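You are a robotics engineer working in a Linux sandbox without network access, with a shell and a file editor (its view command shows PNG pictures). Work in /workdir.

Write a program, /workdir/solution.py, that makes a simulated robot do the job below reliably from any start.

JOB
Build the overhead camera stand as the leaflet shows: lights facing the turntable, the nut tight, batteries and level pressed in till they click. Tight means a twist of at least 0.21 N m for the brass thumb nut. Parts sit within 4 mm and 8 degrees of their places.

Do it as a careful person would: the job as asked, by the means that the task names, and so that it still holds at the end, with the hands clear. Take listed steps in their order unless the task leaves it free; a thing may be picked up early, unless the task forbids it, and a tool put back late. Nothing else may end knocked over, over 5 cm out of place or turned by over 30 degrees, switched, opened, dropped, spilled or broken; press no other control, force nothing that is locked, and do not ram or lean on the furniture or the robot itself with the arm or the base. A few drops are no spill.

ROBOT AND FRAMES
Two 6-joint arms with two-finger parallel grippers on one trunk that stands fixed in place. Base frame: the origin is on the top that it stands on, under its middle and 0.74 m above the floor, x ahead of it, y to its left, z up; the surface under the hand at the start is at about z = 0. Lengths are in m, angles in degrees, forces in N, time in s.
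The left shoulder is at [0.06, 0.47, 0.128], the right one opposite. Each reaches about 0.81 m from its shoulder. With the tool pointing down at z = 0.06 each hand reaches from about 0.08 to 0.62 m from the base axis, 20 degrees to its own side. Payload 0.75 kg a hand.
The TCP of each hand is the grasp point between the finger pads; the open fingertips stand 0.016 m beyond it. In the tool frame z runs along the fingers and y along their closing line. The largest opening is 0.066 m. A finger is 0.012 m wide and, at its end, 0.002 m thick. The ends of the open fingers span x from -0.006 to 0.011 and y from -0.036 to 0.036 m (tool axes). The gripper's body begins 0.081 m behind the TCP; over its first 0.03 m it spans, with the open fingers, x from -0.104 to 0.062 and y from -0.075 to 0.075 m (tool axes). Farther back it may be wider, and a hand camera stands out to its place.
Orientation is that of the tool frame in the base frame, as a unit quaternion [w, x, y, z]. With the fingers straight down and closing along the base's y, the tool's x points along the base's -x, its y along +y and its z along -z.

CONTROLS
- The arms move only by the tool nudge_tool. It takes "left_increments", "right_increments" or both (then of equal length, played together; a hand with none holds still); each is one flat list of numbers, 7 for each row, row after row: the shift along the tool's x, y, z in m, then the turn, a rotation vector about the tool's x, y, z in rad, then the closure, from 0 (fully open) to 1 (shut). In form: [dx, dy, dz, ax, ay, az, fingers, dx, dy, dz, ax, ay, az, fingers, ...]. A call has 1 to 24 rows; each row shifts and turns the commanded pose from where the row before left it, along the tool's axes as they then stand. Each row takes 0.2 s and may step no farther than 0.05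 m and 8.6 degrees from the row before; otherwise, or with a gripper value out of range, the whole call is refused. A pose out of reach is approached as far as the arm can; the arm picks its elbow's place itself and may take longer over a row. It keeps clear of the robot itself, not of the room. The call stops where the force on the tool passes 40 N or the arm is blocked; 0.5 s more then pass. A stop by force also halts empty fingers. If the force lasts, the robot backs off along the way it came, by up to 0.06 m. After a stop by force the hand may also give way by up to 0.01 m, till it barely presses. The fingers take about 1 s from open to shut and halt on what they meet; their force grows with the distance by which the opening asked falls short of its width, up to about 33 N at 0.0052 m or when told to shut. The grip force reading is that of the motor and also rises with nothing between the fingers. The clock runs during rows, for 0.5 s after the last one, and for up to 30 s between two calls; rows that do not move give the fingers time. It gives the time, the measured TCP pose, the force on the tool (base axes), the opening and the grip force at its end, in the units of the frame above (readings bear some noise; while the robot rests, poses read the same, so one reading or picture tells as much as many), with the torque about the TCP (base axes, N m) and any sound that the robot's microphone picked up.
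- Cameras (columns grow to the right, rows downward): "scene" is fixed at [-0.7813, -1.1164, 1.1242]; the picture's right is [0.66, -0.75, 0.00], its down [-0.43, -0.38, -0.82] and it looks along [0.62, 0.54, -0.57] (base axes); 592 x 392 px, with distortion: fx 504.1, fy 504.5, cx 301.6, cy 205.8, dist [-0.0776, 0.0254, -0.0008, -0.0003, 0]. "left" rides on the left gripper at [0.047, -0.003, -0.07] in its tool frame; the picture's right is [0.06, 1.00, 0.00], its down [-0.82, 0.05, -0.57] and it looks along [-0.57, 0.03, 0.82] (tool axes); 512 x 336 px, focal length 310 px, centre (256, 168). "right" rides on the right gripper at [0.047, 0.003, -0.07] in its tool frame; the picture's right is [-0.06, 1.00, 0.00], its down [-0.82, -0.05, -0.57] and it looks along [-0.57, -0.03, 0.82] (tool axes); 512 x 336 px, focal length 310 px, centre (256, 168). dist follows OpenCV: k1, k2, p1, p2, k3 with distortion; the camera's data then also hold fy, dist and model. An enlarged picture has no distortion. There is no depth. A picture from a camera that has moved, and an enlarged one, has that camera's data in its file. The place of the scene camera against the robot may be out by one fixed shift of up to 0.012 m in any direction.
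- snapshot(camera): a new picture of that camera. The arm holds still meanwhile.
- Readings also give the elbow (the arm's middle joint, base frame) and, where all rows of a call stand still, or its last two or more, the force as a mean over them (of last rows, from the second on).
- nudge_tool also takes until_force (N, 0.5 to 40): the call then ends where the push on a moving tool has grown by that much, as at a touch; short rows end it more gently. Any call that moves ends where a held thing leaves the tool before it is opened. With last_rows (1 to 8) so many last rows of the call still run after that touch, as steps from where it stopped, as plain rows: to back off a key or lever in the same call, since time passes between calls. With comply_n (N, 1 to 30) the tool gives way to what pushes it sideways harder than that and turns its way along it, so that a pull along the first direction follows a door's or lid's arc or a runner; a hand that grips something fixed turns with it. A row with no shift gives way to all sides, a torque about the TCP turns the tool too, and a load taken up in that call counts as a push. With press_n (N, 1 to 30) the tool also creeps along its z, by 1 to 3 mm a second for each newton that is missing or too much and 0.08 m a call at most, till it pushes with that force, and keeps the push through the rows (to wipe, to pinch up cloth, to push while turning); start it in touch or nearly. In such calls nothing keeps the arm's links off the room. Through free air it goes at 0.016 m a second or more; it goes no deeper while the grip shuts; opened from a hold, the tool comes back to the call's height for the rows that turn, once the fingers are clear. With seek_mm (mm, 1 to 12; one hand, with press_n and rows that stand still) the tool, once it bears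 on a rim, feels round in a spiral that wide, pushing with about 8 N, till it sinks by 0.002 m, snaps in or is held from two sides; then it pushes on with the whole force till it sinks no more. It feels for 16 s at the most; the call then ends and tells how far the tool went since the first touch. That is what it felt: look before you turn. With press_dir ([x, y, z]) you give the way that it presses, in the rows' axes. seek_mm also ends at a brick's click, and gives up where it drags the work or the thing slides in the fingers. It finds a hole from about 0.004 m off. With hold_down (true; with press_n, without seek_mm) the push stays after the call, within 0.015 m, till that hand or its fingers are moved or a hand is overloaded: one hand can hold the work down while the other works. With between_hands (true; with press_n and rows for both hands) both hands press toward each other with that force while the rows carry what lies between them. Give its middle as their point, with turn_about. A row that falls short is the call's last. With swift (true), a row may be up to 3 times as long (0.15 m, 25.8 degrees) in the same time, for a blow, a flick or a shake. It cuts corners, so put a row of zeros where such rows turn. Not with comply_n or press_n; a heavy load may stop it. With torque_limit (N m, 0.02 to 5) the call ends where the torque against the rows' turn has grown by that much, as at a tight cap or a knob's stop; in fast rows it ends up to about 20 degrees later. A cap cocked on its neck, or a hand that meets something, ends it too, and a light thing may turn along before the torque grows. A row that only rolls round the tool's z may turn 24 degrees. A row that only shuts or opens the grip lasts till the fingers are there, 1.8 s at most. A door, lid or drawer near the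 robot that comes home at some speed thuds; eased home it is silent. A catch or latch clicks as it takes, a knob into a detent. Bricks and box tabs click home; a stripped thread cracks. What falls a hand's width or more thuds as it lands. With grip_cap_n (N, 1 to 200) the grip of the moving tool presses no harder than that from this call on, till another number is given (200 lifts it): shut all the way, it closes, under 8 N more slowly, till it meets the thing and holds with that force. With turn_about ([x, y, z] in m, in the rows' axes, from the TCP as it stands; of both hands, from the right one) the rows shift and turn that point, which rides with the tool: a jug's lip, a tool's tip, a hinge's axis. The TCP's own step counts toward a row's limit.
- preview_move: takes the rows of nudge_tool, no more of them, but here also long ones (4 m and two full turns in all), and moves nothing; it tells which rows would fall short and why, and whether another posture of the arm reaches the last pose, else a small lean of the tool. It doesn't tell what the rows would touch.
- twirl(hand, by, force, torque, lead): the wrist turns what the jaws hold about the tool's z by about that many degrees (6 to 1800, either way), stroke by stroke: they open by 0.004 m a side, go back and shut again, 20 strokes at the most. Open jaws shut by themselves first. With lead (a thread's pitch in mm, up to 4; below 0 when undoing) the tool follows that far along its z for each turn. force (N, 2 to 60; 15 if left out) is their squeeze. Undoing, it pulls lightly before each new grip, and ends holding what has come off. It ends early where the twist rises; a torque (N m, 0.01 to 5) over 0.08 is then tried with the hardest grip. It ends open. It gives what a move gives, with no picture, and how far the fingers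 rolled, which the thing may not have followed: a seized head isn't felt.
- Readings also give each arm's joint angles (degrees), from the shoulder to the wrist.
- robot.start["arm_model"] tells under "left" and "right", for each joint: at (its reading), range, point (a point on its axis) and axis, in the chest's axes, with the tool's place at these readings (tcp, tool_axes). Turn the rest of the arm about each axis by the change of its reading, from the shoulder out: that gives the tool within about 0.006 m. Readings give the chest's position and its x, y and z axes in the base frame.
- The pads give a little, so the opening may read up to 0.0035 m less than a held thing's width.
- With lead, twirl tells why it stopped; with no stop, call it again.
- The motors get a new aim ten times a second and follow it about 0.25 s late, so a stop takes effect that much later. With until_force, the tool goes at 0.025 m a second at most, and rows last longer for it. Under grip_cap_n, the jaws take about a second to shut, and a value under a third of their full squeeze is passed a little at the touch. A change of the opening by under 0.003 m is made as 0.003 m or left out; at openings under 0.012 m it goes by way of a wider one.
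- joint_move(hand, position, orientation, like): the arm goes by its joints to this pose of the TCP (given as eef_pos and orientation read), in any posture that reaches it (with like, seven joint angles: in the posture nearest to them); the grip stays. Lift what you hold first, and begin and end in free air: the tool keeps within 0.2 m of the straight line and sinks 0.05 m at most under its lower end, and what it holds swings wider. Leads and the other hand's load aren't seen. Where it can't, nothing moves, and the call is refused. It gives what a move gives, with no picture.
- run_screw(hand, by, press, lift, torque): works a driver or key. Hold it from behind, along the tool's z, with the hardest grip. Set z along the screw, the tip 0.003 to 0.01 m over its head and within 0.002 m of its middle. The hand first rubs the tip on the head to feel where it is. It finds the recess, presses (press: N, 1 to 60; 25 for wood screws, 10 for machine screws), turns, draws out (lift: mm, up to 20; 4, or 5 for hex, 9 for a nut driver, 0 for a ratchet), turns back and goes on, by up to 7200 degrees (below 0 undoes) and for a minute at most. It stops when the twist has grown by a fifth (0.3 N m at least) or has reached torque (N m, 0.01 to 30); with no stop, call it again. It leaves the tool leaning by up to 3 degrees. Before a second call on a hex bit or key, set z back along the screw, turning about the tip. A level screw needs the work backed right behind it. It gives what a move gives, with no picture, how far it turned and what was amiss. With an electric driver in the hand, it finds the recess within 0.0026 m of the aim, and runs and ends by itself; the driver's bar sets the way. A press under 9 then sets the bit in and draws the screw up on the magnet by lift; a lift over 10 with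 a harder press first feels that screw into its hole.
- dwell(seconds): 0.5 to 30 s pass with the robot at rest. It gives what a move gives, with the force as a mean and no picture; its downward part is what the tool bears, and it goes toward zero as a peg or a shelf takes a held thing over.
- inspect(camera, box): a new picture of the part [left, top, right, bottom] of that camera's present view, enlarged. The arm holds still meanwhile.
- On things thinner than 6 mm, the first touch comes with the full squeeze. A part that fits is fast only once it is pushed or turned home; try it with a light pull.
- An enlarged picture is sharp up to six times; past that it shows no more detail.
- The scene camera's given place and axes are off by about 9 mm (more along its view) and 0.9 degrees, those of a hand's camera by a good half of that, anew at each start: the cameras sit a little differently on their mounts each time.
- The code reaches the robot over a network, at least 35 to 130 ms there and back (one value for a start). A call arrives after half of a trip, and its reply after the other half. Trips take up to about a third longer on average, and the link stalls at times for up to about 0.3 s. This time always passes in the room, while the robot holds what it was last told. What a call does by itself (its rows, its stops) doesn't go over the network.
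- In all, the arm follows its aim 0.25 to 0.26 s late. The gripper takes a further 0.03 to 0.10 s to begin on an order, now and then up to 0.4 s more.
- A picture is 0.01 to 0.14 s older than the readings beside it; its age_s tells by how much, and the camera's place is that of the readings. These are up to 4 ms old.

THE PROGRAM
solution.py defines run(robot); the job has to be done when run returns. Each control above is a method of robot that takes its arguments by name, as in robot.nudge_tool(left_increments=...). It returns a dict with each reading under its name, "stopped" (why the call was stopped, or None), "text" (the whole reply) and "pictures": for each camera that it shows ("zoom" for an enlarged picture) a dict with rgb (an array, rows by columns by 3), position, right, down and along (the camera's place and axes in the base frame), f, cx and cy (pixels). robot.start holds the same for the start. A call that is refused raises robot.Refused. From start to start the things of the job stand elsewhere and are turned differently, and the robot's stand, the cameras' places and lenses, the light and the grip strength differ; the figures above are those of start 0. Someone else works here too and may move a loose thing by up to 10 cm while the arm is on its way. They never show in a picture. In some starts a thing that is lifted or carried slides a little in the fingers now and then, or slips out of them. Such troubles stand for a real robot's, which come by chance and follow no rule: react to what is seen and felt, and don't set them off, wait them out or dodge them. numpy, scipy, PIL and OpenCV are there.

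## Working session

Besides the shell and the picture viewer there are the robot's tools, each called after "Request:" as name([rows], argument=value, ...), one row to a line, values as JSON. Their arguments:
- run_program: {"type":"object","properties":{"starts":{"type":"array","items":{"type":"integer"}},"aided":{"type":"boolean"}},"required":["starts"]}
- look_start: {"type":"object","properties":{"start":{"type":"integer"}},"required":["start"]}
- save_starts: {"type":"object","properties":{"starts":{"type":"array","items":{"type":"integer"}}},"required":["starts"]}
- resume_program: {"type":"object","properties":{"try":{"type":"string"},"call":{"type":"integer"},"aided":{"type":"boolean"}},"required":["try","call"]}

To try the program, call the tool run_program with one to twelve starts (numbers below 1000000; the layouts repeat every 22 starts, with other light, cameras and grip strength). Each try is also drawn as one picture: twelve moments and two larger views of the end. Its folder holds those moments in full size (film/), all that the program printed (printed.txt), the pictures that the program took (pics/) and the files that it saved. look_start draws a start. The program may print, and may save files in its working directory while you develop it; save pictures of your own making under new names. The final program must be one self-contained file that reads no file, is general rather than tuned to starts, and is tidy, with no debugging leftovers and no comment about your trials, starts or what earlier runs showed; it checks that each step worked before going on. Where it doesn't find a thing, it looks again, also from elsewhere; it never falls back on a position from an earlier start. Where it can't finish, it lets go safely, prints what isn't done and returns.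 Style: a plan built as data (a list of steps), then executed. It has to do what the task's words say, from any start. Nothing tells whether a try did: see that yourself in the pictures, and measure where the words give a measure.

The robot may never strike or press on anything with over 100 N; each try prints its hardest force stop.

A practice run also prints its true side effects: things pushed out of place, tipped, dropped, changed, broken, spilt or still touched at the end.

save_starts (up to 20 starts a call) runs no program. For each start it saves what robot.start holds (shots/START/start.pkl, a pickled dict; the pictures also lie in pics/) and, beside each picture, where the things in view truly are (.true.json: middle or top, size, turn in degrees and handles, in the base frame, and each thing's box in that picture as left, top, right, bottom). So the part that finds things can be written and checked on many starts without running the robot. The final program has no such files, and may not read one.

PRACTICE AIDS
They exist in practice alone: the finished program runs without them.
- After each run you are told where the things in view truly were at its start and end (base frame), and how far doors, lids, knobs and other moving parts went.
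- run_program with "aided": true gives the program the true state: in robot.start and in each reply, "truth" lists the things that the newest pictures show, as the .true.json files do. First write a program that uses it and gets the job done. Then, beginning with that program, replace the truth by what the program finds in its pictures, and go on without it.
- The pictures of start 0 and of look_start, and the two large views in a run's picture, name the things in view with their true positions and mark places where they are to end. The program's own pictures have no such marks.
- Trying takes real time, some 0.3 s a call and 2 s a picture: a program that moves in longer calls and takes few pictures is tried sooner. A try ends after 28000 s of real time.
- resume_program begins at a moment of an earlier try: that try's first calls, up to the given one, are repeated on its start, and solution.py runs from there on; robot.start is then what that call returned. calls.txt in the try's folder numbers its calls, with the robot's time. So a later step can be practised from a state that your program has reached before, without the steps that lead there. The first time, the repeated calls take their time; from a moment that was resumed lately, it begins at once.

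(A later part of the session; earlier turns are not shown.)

Request:
run_program(starts=[22,24,26,32,23,25,7,9,28], aided=true)

```text
start 22: the program ran to its end; ended at 585 s after 314 calls; force stops 0; side effects: none; picture: runs/029_start22/film.png
truly, at the start (base frame, m): stand base middle [0.309, -0.063, 0.031], turned -88.0 degrees; turntable middle [0.075, -0.29, 0.014], turned 117.0 degrees; camera column middle [0.255, 0.37, 0.1], turned -93.0 degrees; camera arm middle [0.37, 0.149, 0.009], turned 93.0 degrees; small camera middle [0.487, -0.317, 0.025], turned 124.0 degrees; light post middle [0.2, 0.373, 0.046], turned -93.0 degrees; panel light middle [0.41, 0.427, 0.025], turned -120.0 degrees; daylight diffuser middle [0.278, -0.425, 0.038], turned -66.0 degrees; light post middle [0.31, 0.367, 0.046], turned -93.0 degrees; panel light middle [0.317, 0.243, 0.025], turned -170.0 degrees; daylight diffuser middle [0.318, -0.407, 0.038], turned -66.0 degrees; white bounce card middle [0.358, -0.389, 0.049], turned -66.0 degrees; black bounce card middle [0.398, -0.37, 0.049], turned -66.0 degrees; brass thumb nut middle [0.461, 0.026, 0.008], turned 109.0 degrees; bubble level middle [0.391, -0.267, 0.008], turned -7.0 degrees; light battery middle [0.041, 0.144, 0.007], turned 117.0 degrees
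truly, at the end (base frame, m): stand base middle [0.309, -0.063, 0.031], turned -88.0 degrees; turntable middle [0.281, -0.065, 0.025], turned -26.0 degrees; camera column middle [0.255, 0.37, 0.1], turned -93.0 degrees; camera arm middle [0.37, 0.149, 0.009], turned 93.0 degrees; small camera middle [0.487, -0.317, 0.025], turned 124.0 degrees; light post middle [0.199, 0.372, 0.046], turned -93.0 degrees; panel light middle [0.41, 0.427, 0.025], turned -120.0 degrees; daylight diffuser middle [0.276, -0.425, 0.038], turned -65.0 degrees; light post middle [0.31, 0.367, 0.046], turned -93.0 degrees; panel light middle [0.317, 0.243, 0.025], turned -170.0 degrees; daylight diffuser middle [0.317, -0.407, 0.038], turned -65.0 degrees; white bounce card middle [0.361, 0.013, 0.053], turned 127.0 degrees; black bounce card middle [0.397, -0.371, 0.049], turned -65.0 degrees; brass thumb nut middle [0.461, 0.026, 0.008], turned 109.0 degrees; bubble level middle [0.391, -0.267, 0.008], turned -7.0 degrees; light battery middle [0.298, 0.429, 0.007], turned 47.0 degrees
Trouble: dev drop
Trouble: the fingers didn't close on the turntable
Trouble: the fingers didn't close on the turntable
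Trouble: dev drop
Trouble: dev drop
Trouble: no way to take the light post to its place
Trouble: no way to take the light post to its place
Trouble: no way to take the light post to its place
Trouble: no way to take the light post to its place
Trouble: no way to take the light post to its place
Trouble: no way to take the light post to its place
FAILURE too many troubles, the last: no way to take the light post to its place
The camera stand is built.

start 24: the program ran to its end; ended at 269 s after 123 calls; force stops 0; side effects: none; picture: runs/029_start24/film.png
truly, at the start (base frame, m): stand base middle [0.272, -0.015, 0.031], turned -92.0 degrees; turntable middle [0.276, -0.27, 0.014], turned 178.0 degrees; camera column middle [0.361, 0.435, 0.1], turned -95.0 degrees; camera arm middle [0.298, 0.195, 0.009], turned -90.0 degrees; small camera middle [0.422, -0.426, 0.025], turned 78.0 degrees; light post middle [0.307, 0.44, 0.046], turned -95.0 degrees; panel light middle [0.29, 0.322, 0.025], turned 179.0 degrees; daylight diffuser middle [0.224, -0.391, 0.038], turned -87.0 degrees; light post middle [0.416, 0.43, 0.046], turned -95.0 degrees; panel light middle [0.147, 0.246, 0.025], turned -56.0 degrees; daylight diffuser middle [0.268, -0.388, 0.038], turned -87.0 degrees; white bounce card middle [0.312, -0.386, 0.049], turned -87.0 degrees; black bounce card middle [0.355, -0.384, 0.049], turned -87.0 degrees; brass thumb nut middle [0.266, -0.497, 0.008], turned -137.0 degrees; bubble level middle [0.37, -0.255, 0.008], turned -17.0 degrees; light battery middle [0.39, 0.306, 0.007], turned 79.0 degrees
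truly, at the end (base frame, m): stand base middle [0.272, -0.015, 0.031], turned -92.0 degrees; turntable middle [0.276, -0.27, 0.014], turned 178.0 degrees; camera column middle [0.361, 0.435, 0.1], turned -95.0 degrees; camera arm middle [0.298, 0.195, 0.009], turned -90.0 degrees; small camera middle [0.422, -0.426, 0.025], turned 78.0 degrees; light post middle [0.307, 0.44, 0.046], turned -95.0 degrees; panel light middle [0.29, 0.322, 0.025], turned 179.0 degrees; daylight diffuser middle [0.224, -0.391, 0.038], turned -87.0 degrees; panel light middle [0.147, 0.246, 0.025], turned -56.0 degrees; daylight diffuser middle [0.268, -0.388, 0.038], turned -87.0 degrees; white bounce card middle [0.312, -0.386, 0.049], turned -87.0 degrees; black bounce card middle [0.355, -0.384, 0.049], turned -87.0 degrees; brass thumb nut middle [0.266, -0.497, 0.008], turned -137.0 degrees; bubble level middle [0.37, -0.255, 0.008], turned -17.0 degrees; light battery middle [0.39, 0.306, 0.007], turned 79.0 degrees; light battery middle [0.551, 0.216, 0.007], turned 116.0 degrees
Giving up: the post block is nowhere to be seen
Trouble: no free way for the right arm
Not done: turntable, white card, left post, left light, left diffuser, left battery

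start 26: the program ran to its end; ended at 464 s after 244 calls; force stops 4, the hardest at 44 N; side effects: none; picture: runs/029_start26/film.png
truly, at the start (base frame, m): stand base middle [0.318, 0.18, 0.031], turned -90.0 degrees; turntable middle [0.196, -0.046, 0.014], turned -177.0 degrees; camera column middle [0.225, 0.619, 0.1], turned -91.0 degrees; camera arm middle [0.306, 0.412, 0.009], turned -99.0 degrees; small camera middle [0.477, 0.078, 0.025], turned -170.0 degrees; light post middle [0.17, 0.62, 0.046], turned -91.0 degrees; panel light middle [0.403, 0.601, 0.025], turned -22.0 degrees; daylight diffuser middle [0.265, -0.231, 0.038], turned -79.0 degrees; light post middle [0.28, 0.618, 0.046], turned -91.0 degrees; panel light middle [0.417, 0.505, 0.025], turned 166.0 degrees; daylight diffuser middle [0.309, -0.223, 0.038], turned -79.0 degrees; white bounce card middle [0.352, -0.214, 0.049], turned -79.0 degrees; black bounce card middle [0.395, -0.206, 0.049], turned -79.0 degrees; brass thumb nut middle [0.537, -0.078, 0.008], turned -84.0 degrees; bubble level middle [0.5, -0.199, 0.008], turned -41.0 degrees; light battery middle [0.211, 0.514, 0.007], turned -177.0 degrees
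truly, at the end (base frame, m): stand base middle [0.317, 0.18, 0.031], turned -90.0 degrees; turntable middle [0.196, -0.046, 0.014], turned -177.0 degrees; camera column middle [0.508, 0.319, 0.044], turned -8.0 degrees; camera arm middle [0.306, 0.412, 0.009], turned -99.0 degrees; small camera middle [0.477, 0.078, 0.025], turned -170.0 degrees; light post middle [0.17, 0.62, 0.046], turned -91.0 degrees; panel light middle [0.403, 0.601, 0.025], turned -22.0 degrees; light post middle [0.28, 0.618, 0.046], turned -91.0 degrees; panel light middle [0.417, 0.505, 0.025], turned 166.0 degrees; black bounce card middle [0.37, 0.108, 0.054], turned -125.0 degrees; light battery middle [0.211, 0.514, 0.007], turned -177.0 degrees; light battery middle [0.056, 0.302, 0.007], turned 100.0 degrees; post block middle [0.225, 0.619, 0.015], turned -1.0 degrees; card block middle [0.33, -0.218, 0.014], turned -79.0 degrees
Trouble: dev drop
Trouble: dev drop
Trouble: the camera column is not where it was
Trouble: the left arm was stopped (stopped in row 3 (left hand): the force on the tool passed its limit at 40 N (the readings are from after the stop); the commanded pose is now the measured one)
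Trouble: the left arm was stopped (stopped in row 1 (left hand): the force on the tool passed its limit at 40 N (the readings are from after the stop); the commanded pose is now the measured one)
Trouble: the left arm was stopped (stopped in row 1 (left hand): the force on the tool passed its limit at 40 N (the readings are from after the stop); the commanded pose is now the measured one)
Trouble: the left arm was stopped (stopped in row 1 (left hand): the force on the tool passed its limit at 44 N (the readings are from after the stop); the commanded pose is now the measured one)
Trouble: the camera column is not where it was
FAILURE too many troubles, the last: the camera column is not where it was
The camera stand is built.

start 32: the program ran to its end; ended at 80 s after 49 calls; force stops 0; side effects: none; picture: runs/029_start32/film.png
truly, at the start (base frame, m): stand base middle [0.351, -0.029, 0.031], turned -94.0 degrees; turntable middle [0.334, -0.282, 0.014], turned -67.0 degrees; camera column middle [0.201, 0.333, 0.1], turned -76.0 degrees; camera arm middle [0.232, 0.198, 0.009], turned 102.0 degrees; small camera middle [0.493, -0.339, 0.025], turned -172.0 degrees; light post middle [0.147, 0.32, 0.046], turned -76.0 degrees; panel light middle [0.403, 0.356, 0.025], turned 41.0 degrees; daylight diffuser middle [0.258, -0.431, 0.038], turned -97.0 degrees; light post middle [0.254, 0.347, 0.046], turned -76.0 degrees; panel light middle [0.408, 0.223, 0.025], turned 125.0 degrees; daylight diffuser middle [0.302, -0.436, 0.038], turned -97.0 degrees; white bounce card middle [0.346, -0.441, 0.049], turned -97.0 degrees; black bounce card middle [0.389, -0.446, 0.049], turned -97.0 degrees; brass thumb nut middle [0.47, -0.242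, 0.008], turned 30.0 degrees; bubble level middle [0.05, -0.23, 0.008], turned -94.0 degrees; light battery middle [0.233, 0.494, 0.007], turned -15.0 degrees
truly, at the end (base frame, m): stand base middle [0.351, -0.029, 0.031], turned -94.0 degrees; turntable middle [0.334, -0.282, 0.014], turned -67.0 degrees; camera column middle [0.201, 0.333, 0.1], turned -76.0 degrees; camera arm middle [0.232, 0.198, 0.009], turned 102.0 degrees; small camera middle [0.493, -0.339, 0.025], turned -172.0 degrees; light post middle [0.147, 0.32, 0.046], turned -76.0 degrees; panel light middle [0.403, 0.356, 0.025], turned 41.0 degrees; daylight diffuser middle [0.258, -0.431, 0.038], turned -97.0 degrees; light post middle [0.254, 0.347, 0.046], turned -76.0 degrees; panel light middle [0.408, 0.223, 0.025], turned 125.0 degrees; daylight diffuser middle [0.302, -0.436, 0.038], turned -97.0 degrees; white bounce card middle [0.346, -0.441, 0.049], turned -97.0 degrees; black bounce card middle [0.389, -0.446, 0.049], turned -97.0 degrees; brass thumb nut middle [0.47, -0.242, 0.008], turned 30.0 degrees; bubble level middle [0.05, -0.23, 0.008], turned -94.0 degrees; light battery middle [0.233, 0.494, 0.007], turned -15.0 degrees
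Giving up: the left camera doesn't make out the base
Not done: black card, column, arm, nut, camera, level

start 23: the program ran to its end; ended at 2459 s after 1434 calls; force stops 2, the hardest at 48 N; side effects: none; picture: runs/029_start23/film.png
truly, at the start (base frame, m): stand base middle [0.249, -0.118, 0.031], turned -158.0 degrees; turntable middle [0.401, -0.369, 0.014], turned 47.0 degrees; camera column middle [0.352, 0.288, 0.1], turned -88.0 degrees; camera arm middle [0.131, 0.128, 0.009], turned 157.0 degrees; small camera middle [0.474, -0.198, 0.025], turned -92.0 degrees; light post middle [0.297, 0.287, 0.046], turned -88.0 degrees; panel light middle [0.183, 0.306, 0.025], turned -79.0 degrees; daylight diffuser middle [0.291, -0.54, 0.038], turned -87.0 degrees; light post middle [0.407, 0.29, 0.046], turned -88.0 degrees; panel light middle [0.385, 0.157, 0.025], turned -109.0 degrees; daylight diffuser middle [0.335, -0.537, 0.038], turned -87.0 degrees; white bounce card middle [0.379, -0.535, 0.049], turned -87.0 degrees; black bounce card middle [0.423, -0.533, 0.049], turned -87.0 degrees; brass thumb nut middle [0.464, -0.106, 0.008], turned 79.0 degrees; bubble level middle [0.295, -0.38, 0.008], turned -109.0 degrees; light battery middle [0.254, 0.189, 0.007], turned 164.0 degrees
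truly, at the end (base frame, m): stand base middle [0.249, -0.118, 0.031], turned -158.0 degrees; turntable middle [0.238, -0.092, 0.025], turned 68.0 degrees; camera column middle [0.278, -0.188, 0.105], turned -68.0 degrees; camera arm middle [0.258, -0.133, 0.179], turned -159.0 degrees; small camera middle [0.24, -0.089, 0.185], turned -159.0 degrees; daylight diffuser middle [0.132, -0.136, 0.115], turned 112.0 degrees; light post middle [0.356, -0.045, 0.051], turned 22.0 degrees; panel light middle [0.113, -0.143, 0.1], turned 112.0 degrees; daylight diffuser middle [0.346, -0.048, 0.115], turned -68.0 degrees; white bounce card middle [0.335, -0.14, 0.054], turned 57.0 degrees; black bounce card middle [0.203, -0.189, 0.053], turned -13.0 degrees; brass thumb nut middle [0.279, -0.186, 0.192], turned 3.0 degrees; bubble level middle [0.26, -0.14, 0.191], turned 141.0 degrees; light battery middle [0.096, -0.149, 0.113], turned -68.0 degrees; light battery middle [0.381, -0.034, 0.113], turned 112.0 degrees; card block middle [0.355, -0.536, 0.014], turned -88.0 degrees
Trouble: the turntable is not where it was
The camera stand is built.

start 25: the program ran to its end; ended at 2380 s after 1469 calls; force stops 0; side effects: none; picture: runs/029_start25/film.png
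truly, at the start (base frame, m): stand base middle [0.258, -0.057, 0.031], turned 19.0 degrees; turntable middle [0.179, -0.339, 0.014], turned -14.0 degrees; camera column middle [0.278, 0.339, 0.1], turned -95.0 degrees; camera arm middle [0.338, 0.17, 0.009], turned -86.0 degrees; small camera middle [0.311, -0.509, 0.025], turned 61.0 degrees; light post middle [0.223, 0.344, 0.046], turned -95.0 degrees; panel light middle [0.354, 0.427, 0.025], turned -85.0 degrees; daylight diffuser middle [0.308, -0.404, 0.038], turned -92.0 degrees; light post middle [0.332, 0.334, 0.046], turned -95.0 degrees; panel light middle [0.573, 0.234, 0.025], turned 0.0 degrees; daylight diffuser middle [0.352, -0.406, 0.038], turned -92.0 degrees; white bounce card middle [0.396, -0.407, 0.049], turned -92.0 degrees; black bounce card middle [0.439, -0.409, 0.049], turned -92.0 degrees; brass thumb nut middle [0.349, -0.288, 0.008], turned 166.0 degrees; bubble level middle [0.533, -0.307, 0.008], turned 126.0 degrees; light battery middle [0.473, 0.142, 0.007], turned -178.0 degrees
truly, at the end (base frame, m): stand base middle [0.258, -0.057, 0.031], turned 19.0 degrees; turntable middle [0.266, -0.083, 0.025], turned -79.0 degrees; camera column middle [0.233, 0.015, 0.105], turned -161.0 degrees; camera arm middle [0.251, -0.04, 0.179], turned 18.0 degrees; small camera middle [0.266, -0.086, 0.185], turned -163.0 degrees; light post middle [0.386, -0.042, 0.051], turned 109.0 degrees; panel light middle [0.395, -0.039, 0.1], turned -71.0 degrees; daylight diffuser middle [0.308, -0.404, 0.038], turned -92.0 degrees; light post middle [0.148, -0.124, 0.051], turned 109.0 degrees; panel light middle [0.139, -0.127, 0.1], turned 109.0 degrees; daylight diffuser middle [0.352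, -0.406, 0.038], turned -92.0 degrees; white bounce card middle [0.396, -0.407, 0.049], turned -92.0 degrees; black bounce card middle [0.439, -0.409, 0.049], turned -92.0 degrees; brass thumb nut middle [0.233, 0.014, 0.192], turned -49.0 degrees; bubble level middle [0.249, -0.034, 0.191], turned 136.0 degrees; light battery middle [0.121, -0.133, 0.113], turned 109.0 degrees
Trouble: the white bounce card is not where it was
FAILURE the white bounce card is nowhere to be seen
Trouble: the black bounce card is not where it was
FAILURE the card rack is nowhere to be seen
Trouble: no way to take the daylight diffuser to its place
Trouble: no way to take the daylight diffuser to its place
Trouble: no way to take the daylight diffuser to its place
Trouble: no way to take the daylight diffuser to its place
Trouble: no way to take the daylight diffuser to its place
Trouble: no way to take the daylight diffuser to its place
Trouble: no way to take the daylight diffuser to its place
FAILURE too many troubles, the last: no way to take the daylight diffuser to its place
Trouble: no way to take the daylight diffuser to its place
Trouble: no way to take the daylight diffuser to its place
Trouble: no way to take the daylight diffuser to its place
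Trouble: no way to take the daylight diffuser to its place
Trouble: no way to take the daylight diffuser to its place
Trouble: no way to take the daylight diffuser to its place
Trouble: no way to take the daylight diffuser to its place
FAILURE too many troubles, the last: no way to take the daylight diffuser to its place
The camera stand is built.

start 7: the program ran to its end; ended at 2321 s after 1411 calls; force stops 1, the hardest at 46 N; side effects: none; picture: runs/029_start7/film.png
truly, at the start (base frame, m): stand base middle [0.339, 0.047, 0.031], turned -77.0 degrees; turntable middle [0.271, -0.226, 0.014], turned -86.0 degrees; camera column middle [0.257, 0.477, 0.1], turned -93.0 degrees; camera arm middle [0.214, 0.299, 0.009], turned -89.0 degrees; small camera middle [0.408, -0.22, 0.025], turned -19.0 degrees; light post middle [0.202, 0.48, 0.046], turned -93.0 degrees; panel light middle [0.332, 0.587, 0.025], turned -94.0 degrees; daylight diffuser middle [0.21, -0.376, 0.038], turned -78.0 degrees; light post middle [0.312, 0.474, 0.046], turned -93.0 degrees; panel light middle [0.457, 0.298, 0.025], turned -109.0 degrees; daylight diffuser middle [0.253, -0.367, 0.038], turned -78.0 degrees; white bounce card middle [0.296, -0.358, 0.049], turned -78.0 degrees; black bounce card middle [0.339, -0.348, 0.049], turned -78.0 degrees; brass thumb nut middle [0.1, -0.272, 0.008], turned 157.0 degrees; bubble level middle [0.405, -0.301, 0.008], turned -1.0 degrees; light battery middle [0.516, 0.448, 0.007], turned -168.0 degrees
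truly, at the end (base frame, m): stand base middle [0.339, 0.047, 0.031], turned -77.0 degrees; turntable middle [0.312, 0.04, 0.025], turned 110.0 degrees; camera column middle [0.413, 0.063, 0.105], turned 103.0 degrees; camera arm middle [0.357, 0.049, 0.179], turned -77.0 degrees; small camera middle [0.31, 0.038, 0.185], turned -77.0 degrees; panel light middle [0.28, 0.172, 0.1], turned 13.0 degrees; daylight diffuser middle [0.338, -0.072, 0.115], turned 13.0 degrees; light post middle [0.34, -0.082, 0.051], turned 13.0 degrees; panel light middle [0.343, -0.091, 0.1], turned -167.0 degrees; daylight diffuser middle [0.285, 0.153, 0.115], turned -167.0 degrees; black bounce card middle [0.406, -0.012, 0.054], turned 68.0 degrees; brass thumb nut middle [0.412, 0.062, 0.192], turned 47.0 degrees; bubble level middle [0.363, 0.051, 0.191], turned -68.0 degrees; light battery middle [0.276, 0.19, 0.113], turned 13.0 degrees; light battery middle [0.347, -0.109, 0.113], turned -167.0 degrees; post block middle [0.256, 0.477, 0.015], turned -3.0 degrees
The camera stand is built.

start 9: the program ran to its end; ended at 3151 s after 1778 calls; force stops 5, the hardest at 51 N; side effects: none; picture: runs/029_start9/film.png
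truly, at the start (base frame, m): stand base middle [0.303, -0.025, 0.031], turned -84.0 degrees; turntable middle [0.175, -0.295, 0.014], turned -73.0 degrees; camera column middle [0.337, 0.416, 0.1], turned -98.0 degrees; camera arm middle [0.339, 0.229, 0.009], turned -91.0 degrees; small camera middle [0.462, -0.143, 0.025], turned -82.0 degrees; light post middle [0.283, 0.424, 0.046], turned -98.0 degrees; panel light middle [0.537, 0.253, 0.025], turned -109.0 degrees; daylight diffuser middle [0.198, -0.434, 0.038], turned -91.0 degrees; light post middle [0.391, 0.408, 0.046], turned -98.0 degrees; panel light middle [0.508, 0.361, 0.025], turned 99.0 degrees; daylight diffuser middle [0.242, -0.434, 0.038], turned -91.0 degrees; white bounce card middle [0.286, -0.435, 0.049], turned -91.0 degrees; black bounce card middle [0.33, -0.435, 0.049], turned -91.0 degrees; brass thumb nut middle [0.121, -0.061, 0.008], turned -50.0 degrees; bubble level middle [0.415, -0.39, 0.008], turned -54.0 degrees; light battery middle [0.148, 0.315, 0.007], turned -71.0 degrees
truly, at the end (base frame, m): stand base middle [0.293, -0.037, 0.031], turned -88.0 degrees; turntable middle [0.266, -0.038, 0.025], turned 160.0 degrees; camera column middle [0.369, -0.034, 0.105], turned -88.0 degrees; camera arm middle [0.31, -0.034, 0.179], turned -88.0 degrees; small camera middle [0.263, -0.036, 0.185], turned -88.0 degrees; light post middle [0.261, 0.088, 0.051], turned -88.0 degrees; panel light middle [0.27, -0.173, 0.1], turned -178.0 degrees; daylight diffuser middle [0.261, 0.078, 0.115], turned 2.0 degrees; panel light middle [0.26, 0.097, 0.1], turned 2.0 degrees; daylight diffuser middle [0.27, -0.153, 0.115], turned 2.0 degrees; white bounce card middle [0.34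, 0.034, 0.053], turned 127.0 degrees; black bounce card middle [0.344, -0.106, 0.053], turned -123.0 degrees; brass thumb nut middle [0.367, -0.032, 0.192], turned -40.0 degrees; bubble level middle [0.317, -0.034, 0.191], turned 153.0 degrees; light battery middle [0.26, 0.116, 0.113], turned 2.0 degrees; light battery middle [0.27, -0.192, 0.113], turned 2.0 degrees
Trouble: the panel light is not where it was
Trouble: the left arm was stopped (out of reach)
Trouble: the left arm was stopped (stopped in row 9 (left hand): the held thing left the tool; the commanded pose is now the measured one)
Trouble: the left arm was stopped (stopped in row 8 (left hand): the held thing left the tool; the commanded pose is now the measured one)
Trouble: the left arm was stopped (stopped in row 9 (left hand): the held thing left the tool; the commanded pose is now the measured one)
Trouble: the right arm was stopped (stopped in row 5 (right hand): the held thing left the tool; the commanded pose is now the measured one)
Trouble: the brass thumb nut is not where it was
Trouble: the level doesn't click in
The camera stand is built.

start 28: the program ran to its end; ended at 830 s after 453 calls; force stops 0; side effects: none; picture: runs/029_start28/film.png
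truly, at the start (base frame, m): stand base middle [0.312, -0.019, 0.031], turned -90.0 degrees; turntable middle [0.134, -0.255, 0.014], turned 105.0 degrees; camera column middle [0.261, 0.434, 0.1], turned -101.0 degrees; camera arm middle [0.091, 0.234, 0.009], turned 154.0 degrees; small camera middle [0.469, -0.005, 0.025], turned -158.0 degrees; light post middle [0.207, 0.445, 0.046], turned -101.0 degrees; panel light middle [0.229, 0.254, 0.025], turned -39.0 degrees; daylight diffuser middle [0.303, -0.427, 0.038], turned -78.0 degrees; light post middle [0.315, 0.423, 0.046], turned -101.0 degrees; panel light middle [0.47, 0.321, 0.025], turned -150.0 degrees; daylight diffuser middle [0.346, -0.418, 0.038], turned -78.0 degrees; white bounce card middle [0.389, -0.409, 0.049], turned -78.0 degrees; black bounce card middle [0.433, -0.399, 0.049], turned -78.0 degrees; brass thumb nut middle [0.169, -0.068, 0.008], turned 126.0 degrees; bubble level middle [0.238, -0.248, 0.008], turned -8.0 degrees; light battery middle [0.43, 0.211, 0.007], turned -10.0 degrees
truly, at the end (base frame, m): stand base middle [0.312, -0.019, 0.031], turned -90.0 degrees; turntable middle [0.284, -0.018, 0.025], turned -138.0 degrees; camera column middle [0.339, 0.487, 0.1], turned -80.0 degrees; camera arm middle [0.017, 0.271, 0.009], turned 152.0 degrees; small camera middle [0.469, -0.005, 0.025], turned -158.0 degrees; light post middle [0.272, 0.475, 0.046], turned -80.0 degrees; panel light middle [0.229, 0.254, 0.025], turned -39.0 degrees; daylight diffuser middle [0.301, -0.428, 0.038], turned -78.0 degrees; light post middle [0.381, 0.495, 0.046], turned -80.0 degrees; panel light middle [0.47, 0.321, 0.025], turned -150.0 degrees; daylight diffuser middle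 [0.344, -0.418, 0.038], turned -78.0 degrees; white bounce card middle [0.387, -0.409, 0.049], turned -78.0 degrees; black bounce card middle [0.43, -0.399, 0.049], turned -78.0 degrees; brass thumb nut middle [0.169, -0.068, 0.008], turned 126.0 degrees; light battery middle [0.43, 0.211, 0.007], turned -10.0 degrees; light battery middle [0.34, 0.333, 0.007], turned -20.0 degrees
Trouble: the white bounce card is not where it was
FAILURE the card rack is nowhere to be seen
Trouble: no way to take the black bounce card to its place
Trouble: no way to take the black bounce card to its place
Trouble: no way to take the black bounce card to its place
Trouble: no way to take the black bounce card to its place
Trouble: no way to take the black bounce card to its place
Trouble: no way to take the black bounce card to its place
Trouble: no way to take the black bounce card to its place
FAILURE too many troubles, the last: no way to take the black bounce card to its place
Trouble: the light post is not where it was
Trouble: no way to take the light post to its place
Trouble: no way to take the light post to its place
Trouble: no way to take the light post to its place
Trouble: no way to take the light post to its place
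Trouble: no way to take the light post to its place
Trouble: no way to take the light post to its place
FAILURE too many troubles, the last: no way to take the light post to its place
Trouble: the light post is not where it was
Trouble: the fingers didn't close on the light post
FAILURE the light post is nowhere to be seen
Trouble: the fingers didn't close on the camera column
Trouble: no way to take the camera column to its place
Trouble: no way to take the camera column to its place
Trouble: no way to take the camera column to its place
Trouble: no way to take the camera column to its place
Trouble: no way to take the camera column to its place
Trouble: no way to take the camera column to its place
FAILURE too many troubles, the last: no way to take the camera column to its place
The camera stand is built.
```

```bash
cd /workdir; ls; wc -l src/*; ls runs | tail -20
```

```text
pics
runs
shots
solution.py
src
start0
tools
    89 src/a_geometry.py
    50 src/b_kinematics.py
   272 src/c_shapes.py
   132 src/d_parts.py
   263 src/e_vision.py
   208 src/f_arm.py
   233 src/g_cell.py
   229 src/h_find.py
     1 src/head.txt
   174 src/i_route.py
   195 src/j_survey.py
   254 src/k_skills.py
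   110 src/l_nut.py
    74 src/m_mend.py
    24 src/p_plan.py
   126 src/q_run.py
  2434 total
027_start3
027_start5
028_start0
028_start1
028_start11
028_start2
028_start4
028_start6
028_start7
028_start8
028_start9
029_start22
029_start23
029_start24
029_start25
029_start26
029_start28
029_start32
029_start7
029_start9
```

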